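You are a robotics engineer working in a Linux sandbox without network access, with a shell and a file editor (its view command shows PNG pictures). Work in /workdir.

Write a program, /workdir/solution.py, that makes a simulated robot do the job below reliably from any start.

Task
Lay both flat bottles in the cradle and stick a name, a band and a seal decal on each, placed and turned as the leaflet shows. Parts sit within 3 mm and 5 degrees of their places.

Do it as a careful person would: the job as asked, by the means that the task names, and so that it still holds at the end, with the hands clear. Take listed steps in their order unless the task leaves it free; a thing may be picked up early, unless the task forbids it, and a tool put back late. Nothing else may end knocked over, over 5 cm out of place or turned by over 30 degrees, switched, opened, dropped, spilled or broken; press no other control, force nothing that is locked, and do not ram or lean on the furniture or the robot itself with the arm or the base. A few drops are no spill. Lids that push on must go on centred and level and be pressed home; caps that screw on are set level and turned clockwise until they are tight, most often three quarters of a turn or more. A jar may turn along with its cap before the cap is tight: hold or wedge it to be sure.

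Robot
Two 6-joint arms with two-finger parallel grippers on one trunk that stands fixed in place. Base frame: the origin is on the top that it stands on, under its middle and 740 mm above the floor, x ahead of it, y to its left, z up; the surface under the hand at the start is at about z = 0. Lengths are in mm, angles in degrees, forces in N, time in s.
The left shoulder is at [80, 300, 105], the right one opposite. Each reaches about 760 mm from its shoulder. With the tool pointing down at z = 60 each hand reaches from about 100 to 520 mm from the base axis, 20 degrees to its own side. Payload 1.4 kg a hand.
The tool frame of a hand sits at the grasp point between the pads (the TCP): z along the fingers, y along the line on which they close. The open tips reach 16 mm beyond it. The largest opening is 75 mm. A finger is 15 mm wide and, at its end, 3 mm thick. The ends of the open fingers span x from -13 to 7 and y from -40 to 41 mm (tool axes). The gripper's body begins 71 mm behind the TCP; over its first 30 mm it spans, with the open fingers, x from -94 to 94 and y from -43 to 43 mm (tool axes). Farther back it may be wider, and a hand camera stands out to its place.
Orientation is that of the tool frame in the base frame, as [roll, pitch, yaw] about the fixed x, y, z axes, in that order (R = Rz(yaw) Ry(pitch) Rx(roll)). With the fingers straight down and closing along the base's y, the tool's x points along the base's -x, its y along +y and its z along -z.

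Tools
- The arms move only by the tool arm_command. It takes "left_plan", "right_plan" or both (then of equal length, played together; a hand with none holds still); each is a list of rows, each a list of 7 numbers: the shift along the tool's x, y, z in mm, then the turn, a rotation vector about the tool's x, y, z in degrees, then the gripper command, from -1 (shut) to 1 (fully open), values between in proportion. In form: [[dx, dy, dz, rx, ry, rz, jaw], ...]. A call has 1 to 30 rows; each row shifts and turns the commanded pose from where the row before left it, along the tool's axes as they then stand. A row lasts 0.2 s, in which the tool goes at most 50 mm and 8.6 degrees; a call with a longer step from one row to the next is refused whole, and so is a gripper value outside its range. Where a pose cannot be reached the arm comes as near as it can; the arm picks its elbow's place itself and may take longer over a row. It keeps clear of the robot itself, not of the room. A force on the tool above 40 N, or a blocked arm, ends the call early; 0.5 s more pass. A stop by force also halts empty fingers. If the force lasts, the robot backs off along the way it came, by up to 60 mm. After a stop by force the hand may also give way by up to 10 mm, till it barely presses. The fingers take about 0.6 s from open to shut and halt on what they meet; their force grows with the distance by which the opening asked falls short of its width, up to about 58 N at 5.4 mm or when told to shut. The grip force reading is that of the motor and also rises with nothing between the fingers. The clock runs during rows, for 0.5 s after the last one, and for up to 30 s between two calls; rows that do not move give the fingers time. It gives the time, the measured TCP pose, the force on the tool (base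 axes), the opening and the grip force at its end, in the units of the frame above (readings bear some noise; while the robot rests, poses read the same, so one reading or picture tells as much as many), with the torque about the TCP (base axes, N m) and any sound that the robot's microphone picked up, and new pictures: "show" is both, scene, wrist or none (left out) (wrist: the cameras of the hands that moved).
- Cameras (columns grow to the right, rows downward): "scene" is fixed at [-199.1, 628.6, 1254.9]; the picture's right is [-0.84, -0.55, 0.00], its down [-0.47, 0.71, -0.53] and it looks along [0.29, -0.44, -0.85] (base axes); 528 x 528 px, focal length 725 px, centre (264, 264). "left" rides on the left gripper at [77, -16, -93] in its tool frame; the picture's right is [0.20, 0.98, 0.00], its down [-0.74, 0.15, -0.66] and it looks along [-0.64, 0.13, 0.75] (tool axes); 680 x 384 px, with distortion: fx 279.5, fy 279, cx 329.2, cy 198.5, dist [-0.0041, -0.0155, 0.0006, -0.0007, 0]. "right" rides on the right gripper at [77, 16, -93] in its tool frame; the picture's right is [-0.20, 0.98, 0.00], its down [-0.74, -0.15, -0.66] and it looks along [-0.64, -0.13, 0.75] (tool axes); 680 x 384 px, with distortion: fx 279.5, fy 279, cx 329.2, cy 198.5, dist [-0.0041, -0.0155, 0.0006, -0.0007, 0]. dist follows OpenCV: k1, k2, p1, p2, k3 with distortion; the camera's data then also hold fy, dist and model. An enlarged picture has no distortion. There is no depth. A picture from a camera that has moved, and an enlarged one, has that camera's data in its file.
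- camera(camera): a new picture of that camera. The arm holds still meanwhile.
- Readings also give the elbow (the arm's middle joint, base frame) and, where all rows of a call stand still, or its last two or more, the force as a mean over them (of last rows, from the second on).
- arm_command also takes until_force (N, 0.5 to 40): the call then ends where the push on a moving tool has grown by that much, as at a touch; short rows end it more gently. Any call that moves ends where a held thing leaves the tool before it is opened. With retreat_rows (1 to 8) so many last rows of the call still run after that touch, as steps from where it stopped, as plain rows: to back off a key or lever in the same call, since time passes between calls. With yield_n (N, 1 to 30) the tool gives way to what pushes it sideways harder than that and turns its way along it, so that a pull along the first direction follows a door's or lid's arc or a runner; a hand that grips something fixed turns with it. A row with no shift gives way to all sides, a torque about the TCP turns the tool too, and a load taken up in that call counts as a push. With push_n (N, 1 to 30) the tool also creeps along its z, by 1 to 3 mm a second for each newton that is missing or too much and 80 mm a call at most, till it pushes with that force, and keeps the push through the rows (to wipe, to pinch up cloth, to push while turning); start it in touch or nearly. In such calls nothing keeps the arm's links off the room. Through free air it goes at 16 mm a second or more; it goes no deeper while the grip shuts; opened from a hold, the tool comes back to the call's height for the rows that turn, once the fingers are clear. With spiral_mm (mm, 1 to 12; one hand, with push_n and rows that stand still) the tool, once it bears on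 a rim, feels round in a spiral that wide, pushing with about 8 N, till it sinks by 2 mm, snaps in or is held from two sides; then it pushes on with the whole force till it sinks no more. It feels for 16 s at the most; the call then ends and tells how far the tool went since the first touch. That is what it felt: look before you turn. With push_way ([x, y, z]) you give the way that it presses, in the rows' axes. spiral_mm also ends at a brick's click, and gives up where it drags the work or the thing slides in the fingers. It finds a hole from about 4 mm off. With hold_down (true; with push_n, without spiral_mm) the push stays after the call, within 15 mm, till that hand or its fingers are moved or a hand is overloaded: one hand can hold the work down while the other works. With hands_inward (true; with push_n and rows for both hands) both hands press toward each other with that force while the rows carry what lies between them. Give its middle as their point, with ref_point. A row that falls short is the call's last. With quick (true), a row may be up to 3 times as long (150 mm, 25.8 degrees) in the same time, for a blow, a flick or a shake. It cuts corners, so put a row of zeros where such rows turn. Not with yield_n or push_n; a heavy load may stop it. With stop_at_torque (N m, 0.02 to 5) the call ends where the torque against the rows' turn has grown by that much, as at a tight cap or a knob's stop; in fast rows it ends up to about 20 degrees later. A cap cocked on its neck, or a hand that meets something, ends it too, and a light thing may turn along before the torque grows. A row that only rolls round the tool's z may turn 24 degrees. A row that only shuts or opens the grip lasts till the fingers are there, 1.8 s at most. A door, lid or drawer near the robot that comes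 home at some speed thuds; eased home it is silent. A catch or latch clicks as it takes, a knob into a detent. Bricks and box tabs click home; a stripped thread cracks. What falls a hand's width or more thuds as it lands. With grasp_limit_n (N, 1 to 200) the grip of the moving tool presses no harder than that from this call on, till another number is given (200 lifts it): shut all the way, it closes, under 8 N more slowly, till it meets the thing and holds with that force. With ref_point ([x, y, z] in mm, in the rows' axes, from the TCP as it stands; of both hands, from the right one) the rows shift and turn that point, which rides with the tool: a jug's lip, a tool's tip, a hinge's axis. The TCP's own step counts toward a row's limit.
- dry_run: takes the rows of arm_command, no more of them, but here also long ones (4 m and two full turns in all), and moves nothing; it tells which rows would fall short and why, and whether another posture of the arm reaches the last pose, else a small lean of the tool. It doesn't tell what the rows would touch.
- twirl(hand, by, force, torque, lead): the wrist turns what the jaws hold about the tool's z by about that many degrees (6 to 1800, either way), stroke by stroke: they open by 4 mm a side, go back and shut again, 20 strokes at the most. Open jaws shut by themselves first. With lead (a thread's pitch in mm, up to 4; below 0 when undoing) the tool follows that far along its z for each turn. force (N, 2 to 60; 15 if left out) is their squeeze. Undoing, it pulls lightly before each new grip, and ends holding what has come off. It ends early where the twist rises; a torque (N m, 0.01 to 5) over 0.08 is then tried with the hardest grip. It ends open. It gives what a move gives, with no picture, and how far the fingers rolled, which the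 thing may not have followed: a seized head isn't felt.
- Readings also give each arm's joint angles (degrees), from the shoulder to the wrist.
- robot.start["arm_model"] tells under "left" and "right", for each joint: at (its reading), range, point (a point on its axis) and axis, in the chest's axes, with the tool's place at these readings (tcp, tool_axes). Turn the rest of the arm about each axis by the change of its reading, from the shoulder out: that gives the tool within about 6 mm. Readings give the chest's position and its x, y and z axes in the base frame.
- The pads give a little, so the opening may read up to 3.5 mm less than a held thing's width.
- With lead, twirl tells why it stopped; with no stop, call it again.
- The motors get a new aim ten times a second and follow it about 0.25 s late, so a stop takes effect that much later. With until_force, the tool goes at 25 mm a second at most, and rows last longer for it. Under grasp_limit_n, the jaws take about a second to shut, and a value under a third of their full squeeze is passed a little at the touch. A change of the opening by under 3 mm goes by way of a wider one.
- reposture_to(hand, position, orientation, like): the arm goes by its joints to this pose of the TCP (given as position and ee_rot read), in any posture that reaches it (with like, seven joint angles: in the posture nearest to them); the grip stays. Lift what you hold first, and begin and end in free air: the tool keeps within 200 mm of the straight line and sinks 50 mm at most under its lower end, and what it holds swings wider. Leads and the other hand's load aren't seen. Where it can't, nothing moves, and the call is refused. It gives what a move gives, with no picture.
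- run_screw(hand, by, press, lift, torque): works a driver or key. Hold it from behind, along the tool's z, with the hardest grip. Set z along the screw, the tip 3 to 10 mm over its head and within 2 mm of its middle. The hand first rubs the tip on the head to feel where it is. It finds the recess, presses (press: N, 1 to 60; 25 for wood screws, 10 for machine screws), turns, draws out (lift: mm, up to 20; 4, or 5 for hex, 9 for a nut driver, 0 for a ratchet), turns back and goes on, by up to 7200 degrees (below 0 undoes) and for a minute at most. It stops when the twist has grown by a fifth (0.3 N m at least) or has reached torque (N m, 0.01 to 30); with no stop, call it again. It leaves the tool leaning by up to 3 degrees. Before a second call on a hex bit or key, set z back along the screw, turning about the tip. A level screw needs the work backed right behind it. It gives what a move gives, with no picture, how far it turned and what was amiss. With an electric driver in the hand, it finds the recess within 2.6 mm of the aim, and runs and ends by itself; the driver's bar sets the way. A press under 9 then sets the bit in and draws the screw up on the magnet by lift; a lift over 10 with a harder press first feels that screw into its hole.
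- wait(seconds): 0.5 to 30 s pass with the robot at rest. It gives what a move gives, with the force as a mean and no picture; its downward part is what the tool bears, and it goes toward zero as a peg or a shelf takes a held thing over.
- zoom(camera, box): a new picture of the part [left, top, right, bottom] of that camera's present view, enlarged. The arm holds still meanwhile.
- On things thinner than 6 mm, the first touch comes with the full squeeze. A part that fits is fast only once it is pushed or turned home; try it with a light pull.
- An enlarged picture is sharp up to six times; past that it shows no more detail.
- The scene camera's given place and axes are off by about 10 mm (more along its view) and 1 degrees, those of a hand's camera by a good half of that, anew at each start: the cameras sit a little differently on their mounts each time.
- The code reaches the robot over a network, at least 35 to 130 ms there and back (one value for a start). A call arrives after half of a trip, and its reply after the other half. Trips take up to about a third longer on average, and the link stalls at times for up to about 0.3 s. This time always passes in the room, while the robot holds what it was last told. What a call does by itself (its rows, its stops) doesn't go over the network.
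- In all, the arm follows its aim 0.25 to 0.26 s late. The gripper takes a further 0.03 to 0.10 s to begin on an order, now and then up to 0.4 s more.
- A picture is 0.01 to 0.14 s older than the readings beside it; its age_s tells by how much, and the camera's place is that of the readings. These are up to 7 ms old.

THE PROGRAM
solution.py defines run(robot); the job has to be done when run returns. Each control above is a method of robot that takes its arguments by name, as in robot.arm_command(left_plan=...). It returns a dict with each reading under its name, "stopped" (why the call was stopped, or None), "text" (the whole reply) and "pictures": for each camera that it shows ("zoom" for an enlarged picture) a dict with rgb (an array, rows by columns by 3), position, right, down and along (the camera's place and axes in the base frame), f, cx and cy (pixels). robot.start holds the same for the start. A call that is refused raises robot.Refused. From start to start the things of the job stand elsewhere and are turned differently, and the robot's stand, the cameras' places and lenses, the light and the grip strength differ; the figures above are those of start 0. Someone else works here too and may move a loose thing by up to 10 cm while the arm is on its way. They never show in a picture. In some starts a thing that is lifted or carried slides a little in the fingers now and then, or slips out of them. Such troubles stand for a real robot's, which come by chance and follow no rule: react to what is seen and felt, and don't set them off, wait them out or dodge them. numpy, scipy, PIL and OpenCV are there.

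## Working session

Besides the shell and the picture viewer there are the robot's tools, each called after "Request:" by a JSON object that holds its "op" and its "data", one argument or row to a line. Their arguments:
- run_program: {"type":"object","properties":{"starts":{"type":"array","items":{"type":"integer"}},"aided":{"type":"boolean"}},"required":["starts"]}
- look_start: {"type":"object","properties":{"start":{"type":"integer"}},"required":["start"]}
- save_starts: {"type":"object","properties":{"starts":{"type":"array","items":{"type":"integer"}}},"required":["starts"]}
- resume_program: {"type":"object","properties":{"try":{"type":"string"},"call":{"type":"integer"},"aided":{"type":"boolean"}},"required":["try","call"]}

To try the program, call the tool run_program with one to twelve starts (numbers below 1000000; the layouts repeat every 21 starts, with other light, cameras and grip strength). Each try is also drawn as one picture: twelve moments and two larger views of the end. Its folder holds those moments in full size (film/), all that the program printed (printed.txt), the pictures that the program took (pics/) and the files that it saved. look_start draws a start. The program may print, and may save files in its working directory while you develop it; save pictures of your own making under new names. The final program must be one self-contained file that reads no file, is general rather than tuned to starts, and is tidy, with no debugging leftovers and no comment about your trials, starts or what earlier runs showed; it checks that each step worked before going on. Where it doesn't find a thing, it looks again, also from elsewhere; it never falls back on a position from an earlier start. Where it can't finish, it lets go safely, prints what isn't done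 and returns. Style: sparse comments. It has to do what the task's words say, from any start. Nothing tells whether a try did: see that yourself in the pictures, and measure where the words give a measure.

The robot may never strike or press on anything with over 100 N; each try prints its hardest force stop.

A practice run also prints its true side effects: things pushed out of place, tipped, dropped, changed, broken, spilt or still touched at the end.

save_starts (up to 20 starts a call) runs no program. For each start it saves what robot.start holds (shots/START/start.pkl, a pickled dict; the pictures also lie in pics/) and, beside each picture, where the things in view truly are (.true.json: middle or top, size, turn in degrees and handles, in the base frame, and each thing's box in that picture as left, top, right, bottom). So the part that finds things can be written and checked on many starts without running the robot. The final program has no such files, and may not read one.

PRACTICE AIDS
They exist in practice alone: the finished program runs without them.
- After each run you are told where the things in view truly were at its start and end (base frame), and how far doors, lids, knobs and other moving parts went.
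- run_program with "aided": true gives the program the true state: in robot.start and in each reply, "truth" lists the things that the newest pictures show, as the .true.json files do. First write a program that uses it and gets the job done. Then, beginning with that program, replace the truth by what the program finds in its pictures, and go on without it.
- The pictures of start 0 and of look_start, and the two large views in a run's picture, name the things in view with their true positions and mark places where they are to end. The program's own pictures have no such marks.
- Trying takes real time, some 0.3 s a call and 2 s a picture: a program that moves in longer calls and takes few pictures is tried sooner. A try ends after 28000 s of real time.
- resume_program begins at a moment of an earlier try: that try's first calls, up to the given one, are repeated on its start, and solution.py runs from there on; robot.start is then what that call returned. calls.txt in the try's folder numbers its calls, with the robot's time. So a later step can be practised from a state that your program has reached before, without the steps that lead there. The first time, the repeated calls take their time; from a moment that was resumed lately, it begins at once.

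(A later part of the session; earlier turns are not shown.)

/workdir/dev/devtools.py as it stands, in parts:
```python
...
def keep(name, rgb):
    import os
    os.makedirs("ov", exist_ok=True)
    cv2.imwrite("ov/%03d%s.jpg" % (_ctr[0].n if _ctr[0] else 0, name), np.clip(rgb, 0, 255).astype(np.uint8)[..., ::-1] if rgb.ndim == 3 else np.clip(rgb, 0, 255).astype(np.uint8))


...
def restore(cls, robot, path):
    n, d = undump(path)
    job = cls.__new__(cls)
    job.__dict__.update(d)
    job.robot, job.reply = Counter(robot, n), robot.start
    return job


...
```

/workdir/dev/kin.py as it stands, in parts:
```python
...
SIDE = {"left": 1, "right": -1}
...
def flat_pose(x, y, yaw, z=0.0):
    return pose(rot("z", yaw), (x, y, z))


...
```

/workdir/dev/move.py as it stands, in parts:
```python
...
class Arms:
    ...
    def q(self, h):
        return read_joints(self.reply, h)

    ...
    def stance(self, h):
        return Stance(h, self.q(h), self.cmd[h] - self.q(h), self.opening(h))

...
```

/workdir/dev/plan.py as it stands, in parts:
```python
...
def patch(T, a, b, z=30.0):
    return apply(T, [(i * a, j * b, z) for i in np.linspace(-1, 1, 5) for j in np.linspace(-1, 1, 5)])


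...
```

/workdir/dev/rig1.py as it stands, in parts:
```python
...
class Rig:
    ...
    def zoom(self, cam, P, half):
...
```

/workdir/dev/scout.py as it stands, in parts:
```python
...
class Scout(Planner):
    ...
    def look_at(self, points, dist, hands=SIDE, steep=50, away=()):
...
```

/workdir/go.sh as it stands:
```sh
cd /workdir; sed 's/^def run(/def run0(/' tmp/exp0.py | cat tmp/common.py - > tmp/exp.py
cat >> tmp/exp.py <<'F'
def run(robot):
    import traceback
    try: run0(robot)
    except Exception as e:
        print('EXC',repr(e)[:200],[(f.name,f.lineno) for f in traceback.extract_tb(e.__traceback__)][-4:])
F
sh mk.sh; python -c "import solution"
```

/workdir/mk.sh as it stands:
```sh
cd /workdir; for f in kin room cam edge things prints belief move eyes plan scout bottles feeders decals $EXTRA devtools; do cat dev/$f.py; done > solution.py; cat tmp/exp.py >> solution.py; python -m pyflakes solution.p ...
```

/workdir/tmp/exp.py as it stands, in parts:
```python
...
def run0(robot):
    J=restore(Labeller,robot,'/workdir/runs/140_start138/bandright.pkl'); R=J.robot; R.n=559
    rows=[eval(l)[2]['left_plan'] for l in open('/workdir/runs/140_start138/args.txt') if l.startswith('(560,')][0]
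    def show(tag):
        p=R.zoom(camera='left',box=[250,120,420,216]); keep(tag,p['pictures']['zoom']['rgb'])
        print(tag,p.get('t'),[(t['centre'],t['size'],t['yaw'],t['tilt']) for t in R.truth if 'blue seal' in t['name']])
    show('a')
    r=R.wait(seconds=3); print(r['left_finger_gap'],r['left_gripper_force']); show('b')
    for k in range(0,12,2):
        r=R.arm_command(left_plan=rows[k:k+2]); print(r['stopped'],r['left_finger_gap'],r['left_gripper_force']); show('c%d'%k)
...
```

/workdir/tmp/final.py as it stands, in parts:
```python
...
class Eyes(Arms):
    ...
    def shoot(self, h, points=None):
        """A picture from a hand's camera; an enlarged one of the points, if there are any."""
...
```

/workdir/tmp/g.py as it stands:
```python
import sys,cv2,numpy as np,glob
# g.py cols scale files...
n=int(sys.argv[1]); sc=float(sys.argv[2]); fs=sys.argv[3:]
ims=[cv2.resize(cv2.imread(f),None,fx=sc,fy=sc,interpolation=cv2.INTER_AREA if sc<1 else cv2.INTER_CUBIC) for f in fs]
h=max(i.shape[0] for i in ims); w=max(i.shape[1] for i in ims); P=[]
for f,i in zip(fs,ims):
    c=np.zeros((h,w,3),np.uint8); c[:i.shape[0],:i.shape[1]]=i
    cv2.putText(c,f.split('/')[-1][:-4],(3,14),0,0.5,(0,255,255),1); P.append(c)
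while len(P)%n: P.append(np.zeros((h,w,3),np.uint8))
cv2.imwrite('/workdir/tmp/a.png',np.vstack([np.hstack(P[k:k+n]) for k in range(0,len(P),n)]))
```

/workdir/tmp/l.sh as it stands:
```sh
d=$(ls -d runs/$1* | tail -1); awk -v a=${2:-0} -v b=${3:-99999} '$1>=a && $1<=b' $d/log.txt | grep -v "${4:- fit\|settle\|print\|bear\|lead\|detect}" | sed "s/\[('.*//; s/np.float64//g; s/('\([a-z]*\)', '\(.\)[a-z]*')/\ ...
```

```bash
cd /workdir; cat > tmp/exp0.py <<'E'
def run(robot):
    J=restore(Labeller,robot,'/workdir/runs/140_start138/bandright.pkl'); R=J.robot; R.n=559
    rows=[eval(l)[2]['left_plan'] for l in open('/workdir/runs/140_start138/args.txt') if l.startswith('(560,')][0]
    def show(tag):
        p=R.zoom(camera='left',box=[250,120,420,216]); keep(tag,p['pictures']['zoom']['rgb'])
        print(tag,[(t['centre'],t['yaw'],t['tilt']) for t in R.truth if 'blue seal' in t['name']])
    r=R.wait(seconds=0.5); print(r['text'][:900])
    r=R.arm_command(left_plan=[[0,0,0,0,0,0,-1]]*3,grasp_limit_n=200); print(r['left_finger_gap'],r['left_gripper_force']); show('b')
    for k in range(0,10,1):
        r=R.arm_command(left_plan=rows[k:k+1]); print(r['stopped'],r['left_finger_gap'],r['left_gripper_force']); show('c%d'%k)
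    J.reply=r; J.gap['left']=0; J.cmd={h:J.q(h) for h in SIDE}
    t=[t for t in R.truth if 'blue seal' in t['name']]
    if t and t[0]['centre'][2]<20:
        places=[]
        for k in range(3):
            P=patch(flat_pose(*t[0]['centre'][:2],0),25,25,4)
            v=J.look_at(P,170,steep=65,away=places); places.append(v.told[:3,3]); keep('v%d'%k,J.shoot(v.stance.hand,P).rgb)
E
sh go.sh
```

```text
(no output)
```

Request:
{"op": "resume_program", "data": {
  "try": "140_start138",
  "call": 559,
  "aided": true
}}

```text
start 138: the program ran to its end; ended at 969 s after 23 calls; force stops 0; side effects: dc seal is still touched; picture: runs/142_start138/film.png
truly, at the start (base frame, mm): flat red bottle middle [271.0, 341.0, 17.0], turned -68.0 degrees; band decal middle [255.0, 206.0, 75.0], turned 18.0 degrees; name decal middle [273.0, 169.0, 75.0], turned -72.0 degrees; blue seal decal middle [282.0, 124.0, 75.0], turned 18.0 degrees; flat red bottle middle [115.0, -485.0, 17.0], turned -79.0 degrees; band decal middle [268.0, -185.0, 75.0], turned 9.0 degrees; name decal middle [281.0, -224.0, 75.0], turned -81.0 degrees; green seal decal middle [282.0, -270.0, 75.0], turned 9.0 degrees; decal feeder middle [313.0, -222.0, 38.0], turned -81.0 degrees; decal feeder middle [305.0, 176.0, 38.0], turned -72.0 degrees; name decal carton middle [560.0, -390.0, 35.0], turned -87.0 degrees; decal squeegee middle [315.0, -60.0, 30.0], turned -90.0 degrees; leaflet middle [530.0, -24.0, 133.0], turned -89.0 degrees; seal decal carton middle [550.0, -565.0, 35.0], turned -95.0 degrees
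truly, at the end (base frame, mm): flat red bottle middle [167.0, 8.0, 43.0], turned -90.0 degrees; band decal middle [100.0, 10.0, 60.0], turned -90.0 degrees; name decal middle [147.0, 8.0, 60.0], turned -90.0 degrees; blue seal decal middle [273.0, 57.0, 104.0], turned -23.0 degrees; flat red bottle middle [168.0, -127.0, 43.0], turned -90.0 degrees; band decal middle [100.0, -128.0, 60.0], turned -90.0 degrees; name decal middle [148.0, -126.0, 60.0], turned -90.0 degrees; green seal decal middle [265.0, -229.0, 75.0], turned -35.0 degrees; decal feeder middle [305.0, 176.0, 38.0], turned -72.0 degrees; decal squeegee middle [315.0, -60.0, 30.0], turned -90.0 degrees; leaflet middle [530.0, -24.0, 133.0], turned -89.0 degrees; decal feeder middle [320.0, -216.0, 38.0], turned -125.0 degrees; seal decal carton middle [550.0, -565.0, 35.0], turned -95.0 degrees; name decal carton middle [560.0, -390.0, 35.0], turned -87.0 degrees
t: 959.0
left_position: [270.3, 115.1, 123.7]
left_ee_rot: [128.8, -10.8, 118.8]
left_ft_force: [-0.1, -1.8, -1.1]
left_mean force: [-0.12, -0.11, -0.74]
left_moment: [-0.02, 0.0, 0.02]
left_finger_gap: 0.6
left_gripper_force: 0.0
left_joint angles: [67.3, 19.2, 0.0, 99.7, 78.9, 139.7, 9.2]
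left_elbow: [101.0, 201.0, 354.0]
right_position: [246.6, -517.8, 289.7]
right_ee_rot: [179.0, 40.4, 129.4]
right_ft_force: [-0.6, -0.8, 0.5]
right_mean force: [0.56, -0.06, 0.33]
right_moment: [-0.01, -0.03, 0.02]
right_finger_gap: 0.0
right_gripper_force: 43.5
right_joint angles: [-49.7, -14.3, 0.0, 84.2, 69.6, 89.6, 0.7]
right_elbow: [31.0, -265.9, 360.9]
chest position: [-0.1, 0.1, 105.0]
chest axes: [[1.0, 0.0, 0.0], [0.0, 1.0, 0.0], [0.0, 0.0, 1.0]]
0.6 0.1
b [([285.0, 125.0, 99.0], 18.0, 42)]
None 0.6 0.1
c0 [([295.0, 114.0, 104.0], 16.0, 41)]
None 0.6 0.1
c1 [([304.0, 102.0, 106.0], 17.0, 39)]
None 0.6 0.1
c2 [([302.0, 95.0, 110.0], 15.0, 41)]
None 0.6 0.0
c3 [([298.0, 93.0, 109.0], 11.0, 44)]
None 0.6 0.1
c4 [([293.0, 89.0, 108.0], 7.0, 47)]
None 0.6 0.1
c5 [([290.0, 83.0, 109.0], 1.0, 50)]
None 0.6 0.0
c6 [([286.0, 78.0, 108.0], -4.0, 52)]
None 0.6 0.1
c7 [([283.0, 71.0, 109.0], -10.0, 53)]
None 0.6 0.1
c8 [([279.0, 62.0, 109.0], -18.0, 55)]
None 0.6 0.0
c9 [([273.0, 57.0, 104.0], -23.0, 57)]
```

```bash
cd /workdir; grep -l "gripper_force" runs/*/solution.py | tail -8; for f in $(grep -l "gripper_force" runs/*/solution.py | tail -12); do d=$(dirname $f); echo "== $d"; grep -h "gripper_force" $f | cut -c1-200 | head -3; done | tail -40; grep -rh "'gap'\| gap " runs/1[01]*/log.txt | grep -o "gap [0-9.]*" | sort | uniq -c | sort -rn | head
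```

```text
runs/072_start11/solution.py
runs/094_start56/solution.py
runs/095_start56/solution.py
runs/096_start56/solution.py
runs/097_start56/solution.py
runs/123_start78/solution.py
runs/141_start138/solution.py
runs/142_start138/solution.py
== runs/068_start11
    if v==3: J.grip(h,0,grasp_limit_n=1); side(J,'weak',decal,h); note(J.reply['left_gripper_force']); J.grip(h,4)
        for g in (0.3,0.6,1,2): J.grip(h,g); side(J,'g',decal,h); note(J.reply['left_gripper_force'])
== runs/069_start11
    if v==3: J.grip(h,0,grasp_limit_n=1); side(J,'weak',decal,h); note(J.reply['left_gripper_force']); J.grip(h,4)
        for g in (0.3,0.6,1,2): J.grip(h,g); side(J,'g',decal,h); note(J.reply['left_gripper_force'])
== runs/070_start11
    if v==3: J.grip(h,0,grasp_limit_n=1); side(J,'weak',decal,h); note(J.reply['left_gripper_force']); J.grip(h,4)
        for g in (0.3,0.6,1,2): J.grip(h,g); side(J,'g',decal,h); note(J.reply['left_gripper_force'])
== runs/071_start11
    if v==3: J.grip(h,0,grasp_limit_n=1); side(J,'weak',decal,h); note(J.reply['left_gripper_force']); J.grip(h,4)
        for g in (0.3,0.6,1,2): J.grip(h,g); side(J,'g',decal,h); note(J.reply['left_gripper_force'])
== runs/072_start11
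    if v==3: J.grip(h,0,grasp_limit_n=1); side(J,'weak',decal,h); note(J.reply['left_gripper_force']); J.grip(h,4)
        for g in (0.3,0.6,1,2): J.grip(h,g); side(J,'g',decal,h); note(J.reply['left_gripper_force'])
== runs/094_start56
        J.reply=J.robot.arm_command(left_plan=[[0,0,0,0,0,0,gap/37.5-1]],**o); note(gap,o,'grip force',J.reply['left_gripper_force'],J.reply['t']); J.spy('g',decal,h)
== runs/095_start56
        J.reply=J.robot.arm_command(left_plan=[[0,0,0,0,0,0,gap/37.5-1]],**o); note(gap,o,'grip force',J.reply['left_gripper_force'],J.reply['t']); J.spy('g',decal,h)
== runs/096_start56
        J.reply=J.robot.arm_command(left_plan=[[0,0,0,0,0,0,gap/37.5-1]],**o); note(gap,o,'grip force',J.reply['left_gripper_force'],J.reply['t']); J.spy('g',decal,h)
== runs/097_start56
        J.reply=J.robot.arm_command(left_plan=[[0,0,0,0,0,0,gap/37.5-1]],**o); note(gap,o,'grip force',J.reply['left_gripper_force'],J.reply['t']); J.spy('g',decal,h)
== runs/123_start78
        keep(tag,v.rgb); print(tag,relative(J,decal),J.opening(h),apply(inv(F)@J.tool(h),TIP).round(1),J.reply[h+'_ft_force'],J.reply[h+'_gripper_force'])
== runs/141_start138
    r=R.wait(seconds=3); print(r['left_finger_gap'],r['left_gripper_force']); show('b')
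        r=R.arm_command(left_plan=rows[k:k+2]); print(r['stopped'],r['left_finger_gap'],r['left_gripper_force']); show('c%d'%k)
== runs/142_start138
    r=R.arm_command(left_plan=[[0,0,0,0,0,0,-1]]*3,grasp_limit_n=200); print(r['left_finger_gap'],r['left_gripper_force']); show('b')
        r=R.arm_command(left_plan=rows[k:k+1]); print(r['stopped'],r['left_finger_gap'],r['left_gripper_force']); show('c%d'%k)
```

```bash
cd /workdir; grep -h "grip force" runs/09[4-7]_start56/log.txt | cut -c1-150; head -20 runs/123_start78/printed.txt | cut -c1-200; grep -h " side " runs/*/log.txt | grep -o "gap [0-9.]*" | sort | uniq -c | sort -rn | head -8; grep -B1 -A1 -h "side weak\|side g " runs/07[0-2]_start11/log.txt | cut -c1-160 | head -20; ls runs/142_start138/ov; python tmp/g.py 3 0.6 runs/142_start138/ov/*b.jpg runs/142_start138/ov/*c9.jpg runs/141_start138/ov/*c4.jpg
```

```text
292 0 {'grasp_limit_n': 6} grip force 31.4 497.1
292 0.4 {} grip force 42.0 496.4
294 0 {} grip force 42.2 497.3
292 3.2 {} grip force 0.0 496.4
294 0.1 {} grip force 51.9 497.3
296 0 {} grip force 52.2 498.1
292 0 {} grip force 42.0 496.4
soft ([7.0, 1.0], 0, 68.0, 0) 0.0 [-0.9  0.5 10.2] [-0.7, -0.2, 0.4] 22.3
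bear ([7.0, 1.0], 0, 68.0, 0) 0.0 [-1.2  1.   9.1] [0.7, -0.4, 8.2] 22.4
bear ([7.0, 1.0], 0, 68.0, 0) 0.0 [-1.5  1.2  9.1] [-1.1, -1.4, 10.1] 22.6
bear ([7.0, 1.0], 0, 68.0, 0) 0.0 [-1.4  2.   9.1] [0.4, -0.1, 12.9] 22.5
bear ([6.0, 1.0], 0, 68.0, 0) 0.0 [-1.7  1.9  8.8] [-0.7, -1.2, 13.6] 22.6
eased ([7.0, 1.0], 0, 68.0, 0) 0.0 [-1.2  1.  10. ] [1.0, 0.7, 1.2] 22.6
up ([7.0, 1.0], 0, 70.0, 15) 0.0 [-0.7 -0.1 13.3] [0.8, -1.8, -0.8] 22.5
open ([4.0, 1.0], 0, 70.0, 25) 13.0 [-0.7 -0.2 13.6] [-0.4, -1.1, -0.7] 0.4
back ([-1.0, 1.0], 0, 60.0, 0) 13.0 [-13.6   1.   13.3] [-0.3, -1.0, -1.3] 0.2
end ([-1.0, 1.0], 0, 60.0, 0) 13.0 [-13.4   0.3  38.4] [0.3, -0.9, -0.8] 0.1
     32 gap 0.0
     21 gap 0.3
     17 gap 8.8
      6 gap 3.8
      2 gap 8.0
      2 gap 30.1
      2 gap 24.8
      2 gap 2.1
554 VARIANT 3
556 side weak ([153, -28, 69], -90.0, 2) gap 0.0 tip [-4.5 -0.3 10.5] seen 0.93 [ 2.16 -0.45 -0.22] 0.2
556 41.4
--
554 VARIANT 5
556 side g ([153, -28, 69], -90.0, 2) gap 0.0 tip [-4.5 -0.3 10.5] seen 0.93 [ 2.16 -0.46 -0.22] 0.2
556 41.4
558 side g ([153, -28, 69], -90.0, 2) gap 0.0 tip [-4.5 -0.3 10.5] seen 0.93 [ 2.17 -0.52 -0.22] 0.2
558 40.8
560 side g ([153, -28, 69], -90.0, 2) gap 0.0 tip [-4.5 -0.1 10.5] seen 0.93 [ 2.25 -0.48 -0.29] 0.3
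560 40.9
562 side g ([151, -28, 71], -90.0, 14) gap 2.1 tip [-4.4 -0.  10.5] seen 0.93 [ 1.57 -0.85 -0.75] 4.4
562 0.4
562b.jpg
564c0.jpg
566c1.jpg
568c2.jpg
570c3.jpg
572c4.jpg
574c5.jpg
576c6.jpg
578c7.jpg
580c8.jpg
582c9.jpg
```

View /workdir/tmp/a.png

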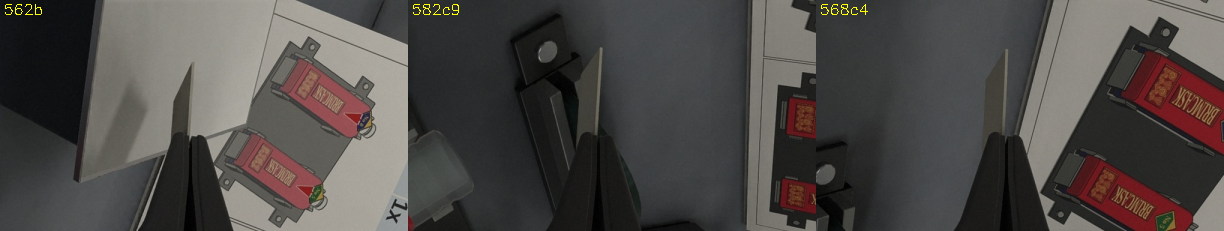

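```bash
cd /workdir; cat > tmp/exp0.py <<'E'
def run(robot):
    J=restore(Labeller,robot,'/workdir/runs/140_start138/bandright.pkl'); R=J.robot; R.n=559
    rows=[eval(l)[2]['left_plan'] for l in open('/workdir/runs/140_start138/args.txt') if l.startswith('(560,')][0]
    def show(tag):
        p=R.zoom(camera='left',box=[250,120,420,216]); keep(tag,p['pictures']['zoom']['rgb'])
        print(tag,[(t['centre'],t['yaw'],t['tilt']) for t in R.truth if 'blue seal' in t['name']])
    for gap,o in ((0,dict(grasp_limit_n=100)),(0,dict(grasp_limit_n=200)),(0.3,{}),(0,{}),(1.2,{}),(0,{}),(2.2,{}),(0,{}),(4,{}),(0,{})):
        r=R.arm_command(left_plan=[[0,0,0,0,0,0,gap/37.5-1]],**o); print(gap,o,r['t'],r['left_finger_gap'],r['left_gripper_force'])
        if gap==0:
            show('g')
            if r['left_gripper_force']>10: break
    r=R.arm_command(left_plan=rows); print(r['stopped'],r['left_finger_gap'],r['left_gripper_force']); show('c')
E
sh go.sh
```

```text
(no output)
```

Request:
{"op": "resume_program", "data": {
  "try": "140_start138",
  "call": 559,
  "aided": true
}}

```text
start 138: the program ran to its end; ended at 980 s after 15 calls; force stops 0; side effects: none; picture: runs/143_start138/film.png
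truly, at the start (base frame, mm): flat red bottle middle [271.0, 341.0, 17.0], turned -68.0 degrees; band decal middle [255.0, 206.0, 75.0], turned 18.0 degrees; name decal middle [273.0, 169.0, 75.0], turned -72.0 degrees; blue seal decal middle [282.0, 124.0, 75.0], turned 18.0 degrees; flat red bottle middle [115.0, -485.0, 17.0], turned -79.0 degrees; band decal middle [268.0, -185.0, 75.0], turned 9.0 degrees; name decal middle [281.0, -224.0, 75.0], turned -81.0 degrees; green seal decal middle [282.0, -270.0, 75.0], turned 9.0 degrees; decal feeder middle [313.0, -222.0, 38.0], turned -81.0 degrees; decal feeder middle [305.0, 176.0, 38.0], turned -72.0 degrees; name decal carton middle [560.0, -390.0, 35.0], turned -87.0 degrees; decal squeegee middle [315.0, -60.0, 30.0], turned -90.0 degrees; leaflet middle [530.0, -24.0, 133.0], turned -89.0 degrees; seal decal carton middle [550.0, -565.0, 35.0], turned -95.0 degrees
truly, at the end (base frame, mm): flat red bottle middle [167.0, 8.0, 43.0], turned -90.0 degrees; band decal middle [100.0, 10.0, 60.0], turned -90.0 degrees; name decal middle [147.0, 8.0, 60.0], turned -90.0 degrees; blue seal decal middle [274.0, 124.0, 79.0], turned 5.0 degrees; flat red bottle middle [168.0, -127.0, 43.0], turned -90.0 degrees; band decal middle [100.0, -128.0, 60.0], turned -90.0 degrees; name decal middle [148.0, -126.0, 60.0], turned -90.0 degrees; green seal decal middle [265.0, -229.0, 75.0], turned -35.0 degrees; decal squeegee middle [315.0, -60.0, 30.0], turned -90.0 degrees; decal feeder middle [305.0, 176.0, 38.0], turned -72.0 degrees; decal feeder middle [320.0, -216.0, 38.0], turned -125.0 degrees; leaflet middle [530.0, -24.0, 133.0], turned -89.0 degrees; seal decal carton middle [550.0, -565.0, 35.0],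 turned -95.0 degrees; name decal carton middle [560.0, -390.0, 35.0], turned -87.0 degrees
0 {'grasp_limit_n': 100} 958.7 0.6 0.0
g [([285.0, 125.0, 99.0], 18.0, 42)]
0 {'grasp_limit_n': 200} 959.6 0.6 0.1
g [([285.0, 125.0, 99.0], 18.0, 42)]
0.3 {} 960.5 0.6 0.0
0 {} 961.2 0.6 0.0
g [([285.0, 125.0, 99.0], 18.0, 42)]
1.2 {} 966.9 0.6 0.0
0 {} 972.5 0.6 0.1
g [([285.0, 125.0, 100.0], 18.0, 42)]
2.2 {} 973.4 1.3 0.2
0 {} 974.6 0.0 43.6
g [([274.0, 124.0, 79.0], 5.0, 16)]
None 0.0 43.8
c [([274.0, 124.0, 79.0], 5.0, 16)]
```

```bash
cd /workdir; cat > tmp/q32.py <<'E'
import re,numpy as np
T={154:[168,9,102,10,147,9,199,7,167,-127,99,-128,147,-127,197,-128],136:[167,9,100,7,148,9,196,9,169,-127,103,-128,147,-127,198,-126],
137:[168,109,101,108,148,109,199,108,167,-28,102,-28,147,-27,197,-27],138:[168,8,101,9,148,8,0,0,168,-128,101,-128,148,-126,197,-128],
139:[167,109,101,109,146,109,197,109,167,-27,101,-27,146,-26,198,-26],140:[168,108,101,109,147,110,198,108,169,-27,101,-27,149,-26,199,-29],
142:[168,108,101,109,146,107,198,109,167,-27,98,-28,147,-26,198,-28],143:[168,9,99,10,147,10,197,9,168,-127,100,-127,147,-127,199,-127],
144:[169,108,103,107,148,109,199,107,168,-28,98,-27,147,-28,198,-27],145:[169,109,102,109,147,108,199,109,169,-27,101,-26,147,-27,200,-29],
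146:[169,109,102,110,147,109,199,109,167,-27,101,-27,146,-26,197,-26],162:[168,9,101,8,147,9,198,9,169,-127,102,-130,147,-127,199,-126]}
D={k:[] for k in('band','name','seal')}
for s,v in T.items():
    v=np.array(v,float).reshape(2,4,2); L=open(f'runs/140_start{s}/log.txt').read()
    for i,side in enumerate(('left','right')):
        for j,(k,a) in enumerate((('band',-67),('name',-21),('seal',30))):
            m=re.findall(r"measure \w \('%s', '%s'\) ([\d.]+) \[(.*?)\]"%(k,side),L)[-1]
            if float(m[0])<0.6: continue
            x,y,_=map(float,m[1].split()); own=np.array((x,y) if k=='name' else (y,-x))
            D[k].append(np.r_[v[i,j+1]-v[i,0]-(a,0),own])
for k,r in D.items():
    r=np.array(r); d=r[:,:2]-r[:,2:]; print(k,'truth',r[:,:2].mean(0).round(2),r[:,:2].std(0).round(2),'truth-own',d.mean(0).round(2),d.std(0).round(2),np.abs(d).max(0).round(1))
E
python tmp/q32.py; cat dev/bottles.py
```

```text
band truth [-0.12 -0.12] [1.13 1.05] truth-own [-0.26  0.05] [0.51 0.47] [1.7 1.5]
name truth [0.12 0.38] [0.83 0.75] truth-own [0.11 0.  ] [0.59 0.43] [1.7 1. ]
seal truth [ 0.09 -0.13] [0.65 0.99] truth-own [ 0.27 -0.34] [0.46 0.47] [0.9 1.4]


# ---------------------------------------------------------------- the bottles

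BOTTLE_BALLS = np.array([(x, y, 17, 19) for x in range(-72, 60, 22) for y in (-13, 13)] + [(75, 0, 17, 16)], float)


class Loader(Scout):
    """Lays the bottles in the cradle."""

    def seat_error(self, side):
        D = inv(self.seat(side)) @ self.belief.thing(("bottle", side))
        return np.r_[D[:3, 3], yaw_of(D)]

    def seated(self, side, slack=1.0):
        key = ("bottle", side)
        view = self.locate(key)
        if not self.belief.rest[key]:
            self.detect(view, key)  # only from near do the shoulders tell the neck from the heel
        note("seat error", side, self.seat_error(side))
        return (np.abs(self.seat_error(side)) < np.array([2, 2, 1, 2]) * slack).all()

    def load(self, side, slack=0.9):
        """Brings a bottle to its seat; one that only lies too far forward in its bed is pushed home."""
        key, failed = ("bottle", side), []
        for attempt in range(7):
            try:
                if self.seated(side, slack + attempt / 15):
                    return True
                grasp, source = self.choose_grasp(key, self.seat(side), failed), self.belief.thing(key)
                bedded = (np.abs(self.seat_error(side) - (7, 0, 0, 0)) < (10, 3, 1, 3)).all()
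                try:
                    self.take_bottle(key, grasp)
                    if not bedded:
                        self.carry(grasp.hand, lambda: self.seat(side), self.check_hold)
                    self.set_down(key, grasp.hand, self.seat(side))
                except Trouble as trouble:
                    note("TROUBLE", trouble)
                    failed.append(grasp)
                    if grasp.hand in self.holding and self.opening(grasp.hand) > 50:
                        self.carry(grasp.hand, lambda: source, lambda h: None)
                        self.set_down(key, grasp.hand, source)
                    raise
            except Trouble as trouble:
                note("TROUBLE", trouble)
                self.free_hands()
        raise Trouble("it won't lie in the cradle")

    def take_bottle(self, key, grasp):
        h, held = grasp.hand, ("held", grasp.hand)

        def goal(z=0.0):
            return shifted(self.grasp_pose(self.belief.thing(key), grasp), z=z)

        self.park(OTHER[h])
        self.grip(h, 75)
        self.travel_to(h, goal(HOVER))
        for height in (HOVER, HOVER, 0):
            self.reach(h, goal(height), 6, 1.5, 3)
            if not self.confirm(self.shoot(h), key):
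                raise Trouble("the bottle isn't where it was")
        if self.reach(h, goal(), 4, 1.5, 4) > 4:
            raise Trouble("the hand doesn't get down to the bottle")
        self.grip(h, 0, grasp_limit_n=200)
        if not 52 < self.opening(h) < 61:
            raise Trouble("the bottle wasn't grasped")
        seen, aimed = inv(self.tool(h)) @ self.belief.thing(key), inv(self.grasp_pose(np.eye(4), grasp))
        x, _, z = (inv(aimed) @ seen)[:3, 3]
        self.belief.rest[held] = aimed @ pose(None, (x, 0, z))
        self.belief.set(held, (1.5, 0.4, 1.5, 0.6, 1.5, 0.6))
        self.belief.rest[key] = 0.0
        self.belief.forget(key)
        self.holding[h] = key, placed(self.belief.thing(held), BOTTLE_BALLS)

    def check_hold(self, h):
        """Looks where the bottle sits in the fingers, and where the hand is."""
        view, held = self.shoot(h), ("held", h)
        for slide in (0.5, 4, 10):
            if self.opening(h) < 50:
                break
            self.belief.loosen(held, (slide, 0.05, slide, 0.05, slide, 0.05))
            if held in self.update(view)[0]:
                note("held", self.belief.x[self.belief.at[held]])
                self.holding[h][1][:] = placed(self.belief.thing(held), BOTTLE_BALLS)
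                return
        raise Trouble("the bottle isn't held as it should be")

    def carry(self, h, place, check):
        """Lifts the held bottle and brings it to just above a place."""
        def goal(x, z):
            return place() @ pose(None, (x, 0, z)) @ inv(self.belief.thing(("held", h)))

        if not self.glide(h, [shifted(self.tool(h), z=HOVER)], 8):
            raise Trouble("the bottle couldn't be lifted")
        check(h)
        self.travel_to(h, goal(3, HOVER))
        for x, z, tol in ((3, HOVER - 10, 2), (3, 22, 0.9), (1, 3, 0.9)):
            check(h)
            self.reach(h, goal(x, z), 4, tol, 5)
        check(h)

    def set_down(self, key, h, place):
        """Lowers the held bottle, draws it back against the stop at its heel, and lets go."""
        B, held = self.belief, ("held", h)
        self.reach(h, place @ inv(B.thing(held)), 2, 0.8, 5)
        self.glide(h, [place @ pose(None, (-1.5, 0, 0)) @ inv(B.thing(held))], 1)
        T = self.tool(h) @ B.thing(held)
        self.grip(h, 75)
        del self.holding[h]
        B.forget(held)
        B.set(key, (1.5, 1.5, 1), (T[0, 3], T[1, 3], yaw_of(T)))
        B.rest[key] = float(place[2, 3])
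        self.glide(h, [shifted(self.tool(h), z=HOVER)], 8)

    def free_hands(self):
        """Rises from wherever a step has failed; only a decal is kept hold of."""
        for h in SIDE:
            if h in self.holding and self.holding[h][0][0] == "bottle":
                self.grip(h, 75)
                del self.holding[h]
                self.belief.forget(("held", h))
            for _ in range(6):
                if self.space(h).clearances(self.q(h))[:2].min() > 15:
                    break
                try:
                    self.glide(h, [shifted(self.tool(h), z=12)], 6)
                except Trouble:
                    break
```

```bash
cd /workdir; sh tmp/l.sh 140_start154 88 122 'settle\|print\|bear\|try\|lead\|stops so far' | cut -c1-200 | head -70
```

```text
94 fit {('cradle',): [56, 105, 0.54], feeder-l: [131, 166, 0.68], bottle-l: [147, 157, 0.86]} 1.1
94 seat error left [ 0.01 0.17 0. -0.03]
97 fit {('cradle',): [9, 10, 0.92], feeder-r: [4, 4, 1.0], bottle-r: [89, 121, 0.21]} 0.5
99 loose 64 153 0.9 72 0.8
99 fit {feeder-r: [20, 30, 0.63], bottle-r: [44, 123, 0.5]} 0.9
101 fit {feeder-r: [4, 13, 0.36], bottle-r: [90, 123, 0.23]} 0.7
101 TROUBLE the right bottle can't be made out
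103 fit {bottle-r: [96, 136, 0.2]} 0.3
105 fit {('cradle',): [23, 27, 0.92], feeder-r: [87, 102, 0.77], bottle-r: [84, 115, 0.23]} 1.3
107 fit {feeder-r: [62, 75, 0.74], bottle-r: [87, 117, 0.32]} 0.6
107 TROUBLE the right bottle can't be made out
109 fit {('cradle',): [8, 9, 0.92], feeder-r: [112, 129, 0.76], bottle-r: [101, 140, 0.23]} 0.4
111 fit {('cradle',): [6, 25, 0.36], feeder-r: [148, 188, 0.68], bottle-r: [51, 127, 0.5]} 4.9
111 fit {feeder-r: [148, 188, 0.68], bottle-r: [51, 127, 0.52]} 4.9
113 fit {bottle-r: [95, 141, 0.33]} 2.9
113 TROUBLE the right bottle can't be made out
115 fit {bottle-r: [109, 154, 0.17]} 2.3
115 detect bottle-r [ 252. -462. 30.] 0.0 148 154 1.0 [ 248.75 -463.49 28.87]
115 detect bottle-r [ 229.48 -475. -150. ] 0.0 127 152 0.81 [ 226.14 -476.36 -151.29]
115 detect bottle-r [ 168.55 -127.53 -0.06] 26.0 0 1 0 [ 168.55 -127.53 -0.06]
117 fit {('cradle',): [17, 83, 0.49], feeder-r: [205, 228, 0.76], bottle-r: [122, 128, 0.87]} 2.2
117 fit {feeder-r: [205, 228, 0.76], bottle-r: [122, 128, 0.87]} 2.1
117 detect bottle-r [ 249. -462. 30.] 0.0 122 128 0.87 [ 248.2 -463.02 28.93]
117 detect bottle-r [ 226.48 -475. -150. ] 0.0 105 129 0.63 [ 225.09 -475.8 -151.04]
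117 detect bottle-r [ 168.54 -127.53 -0.07] 26.0 0 1 0 [ 168.54 -127.53 -0.07]
117 seat error right [ 80.05 -335.39 -26. 28.99]
117 grasp ((0.2006547796940481), Grasp(hand='right', flip=0, lean=0, along=-10))
122 fit {feeder-r: [87, 101, 0.85], bottle-r: [142, 142, 1.0]} 2.6
```

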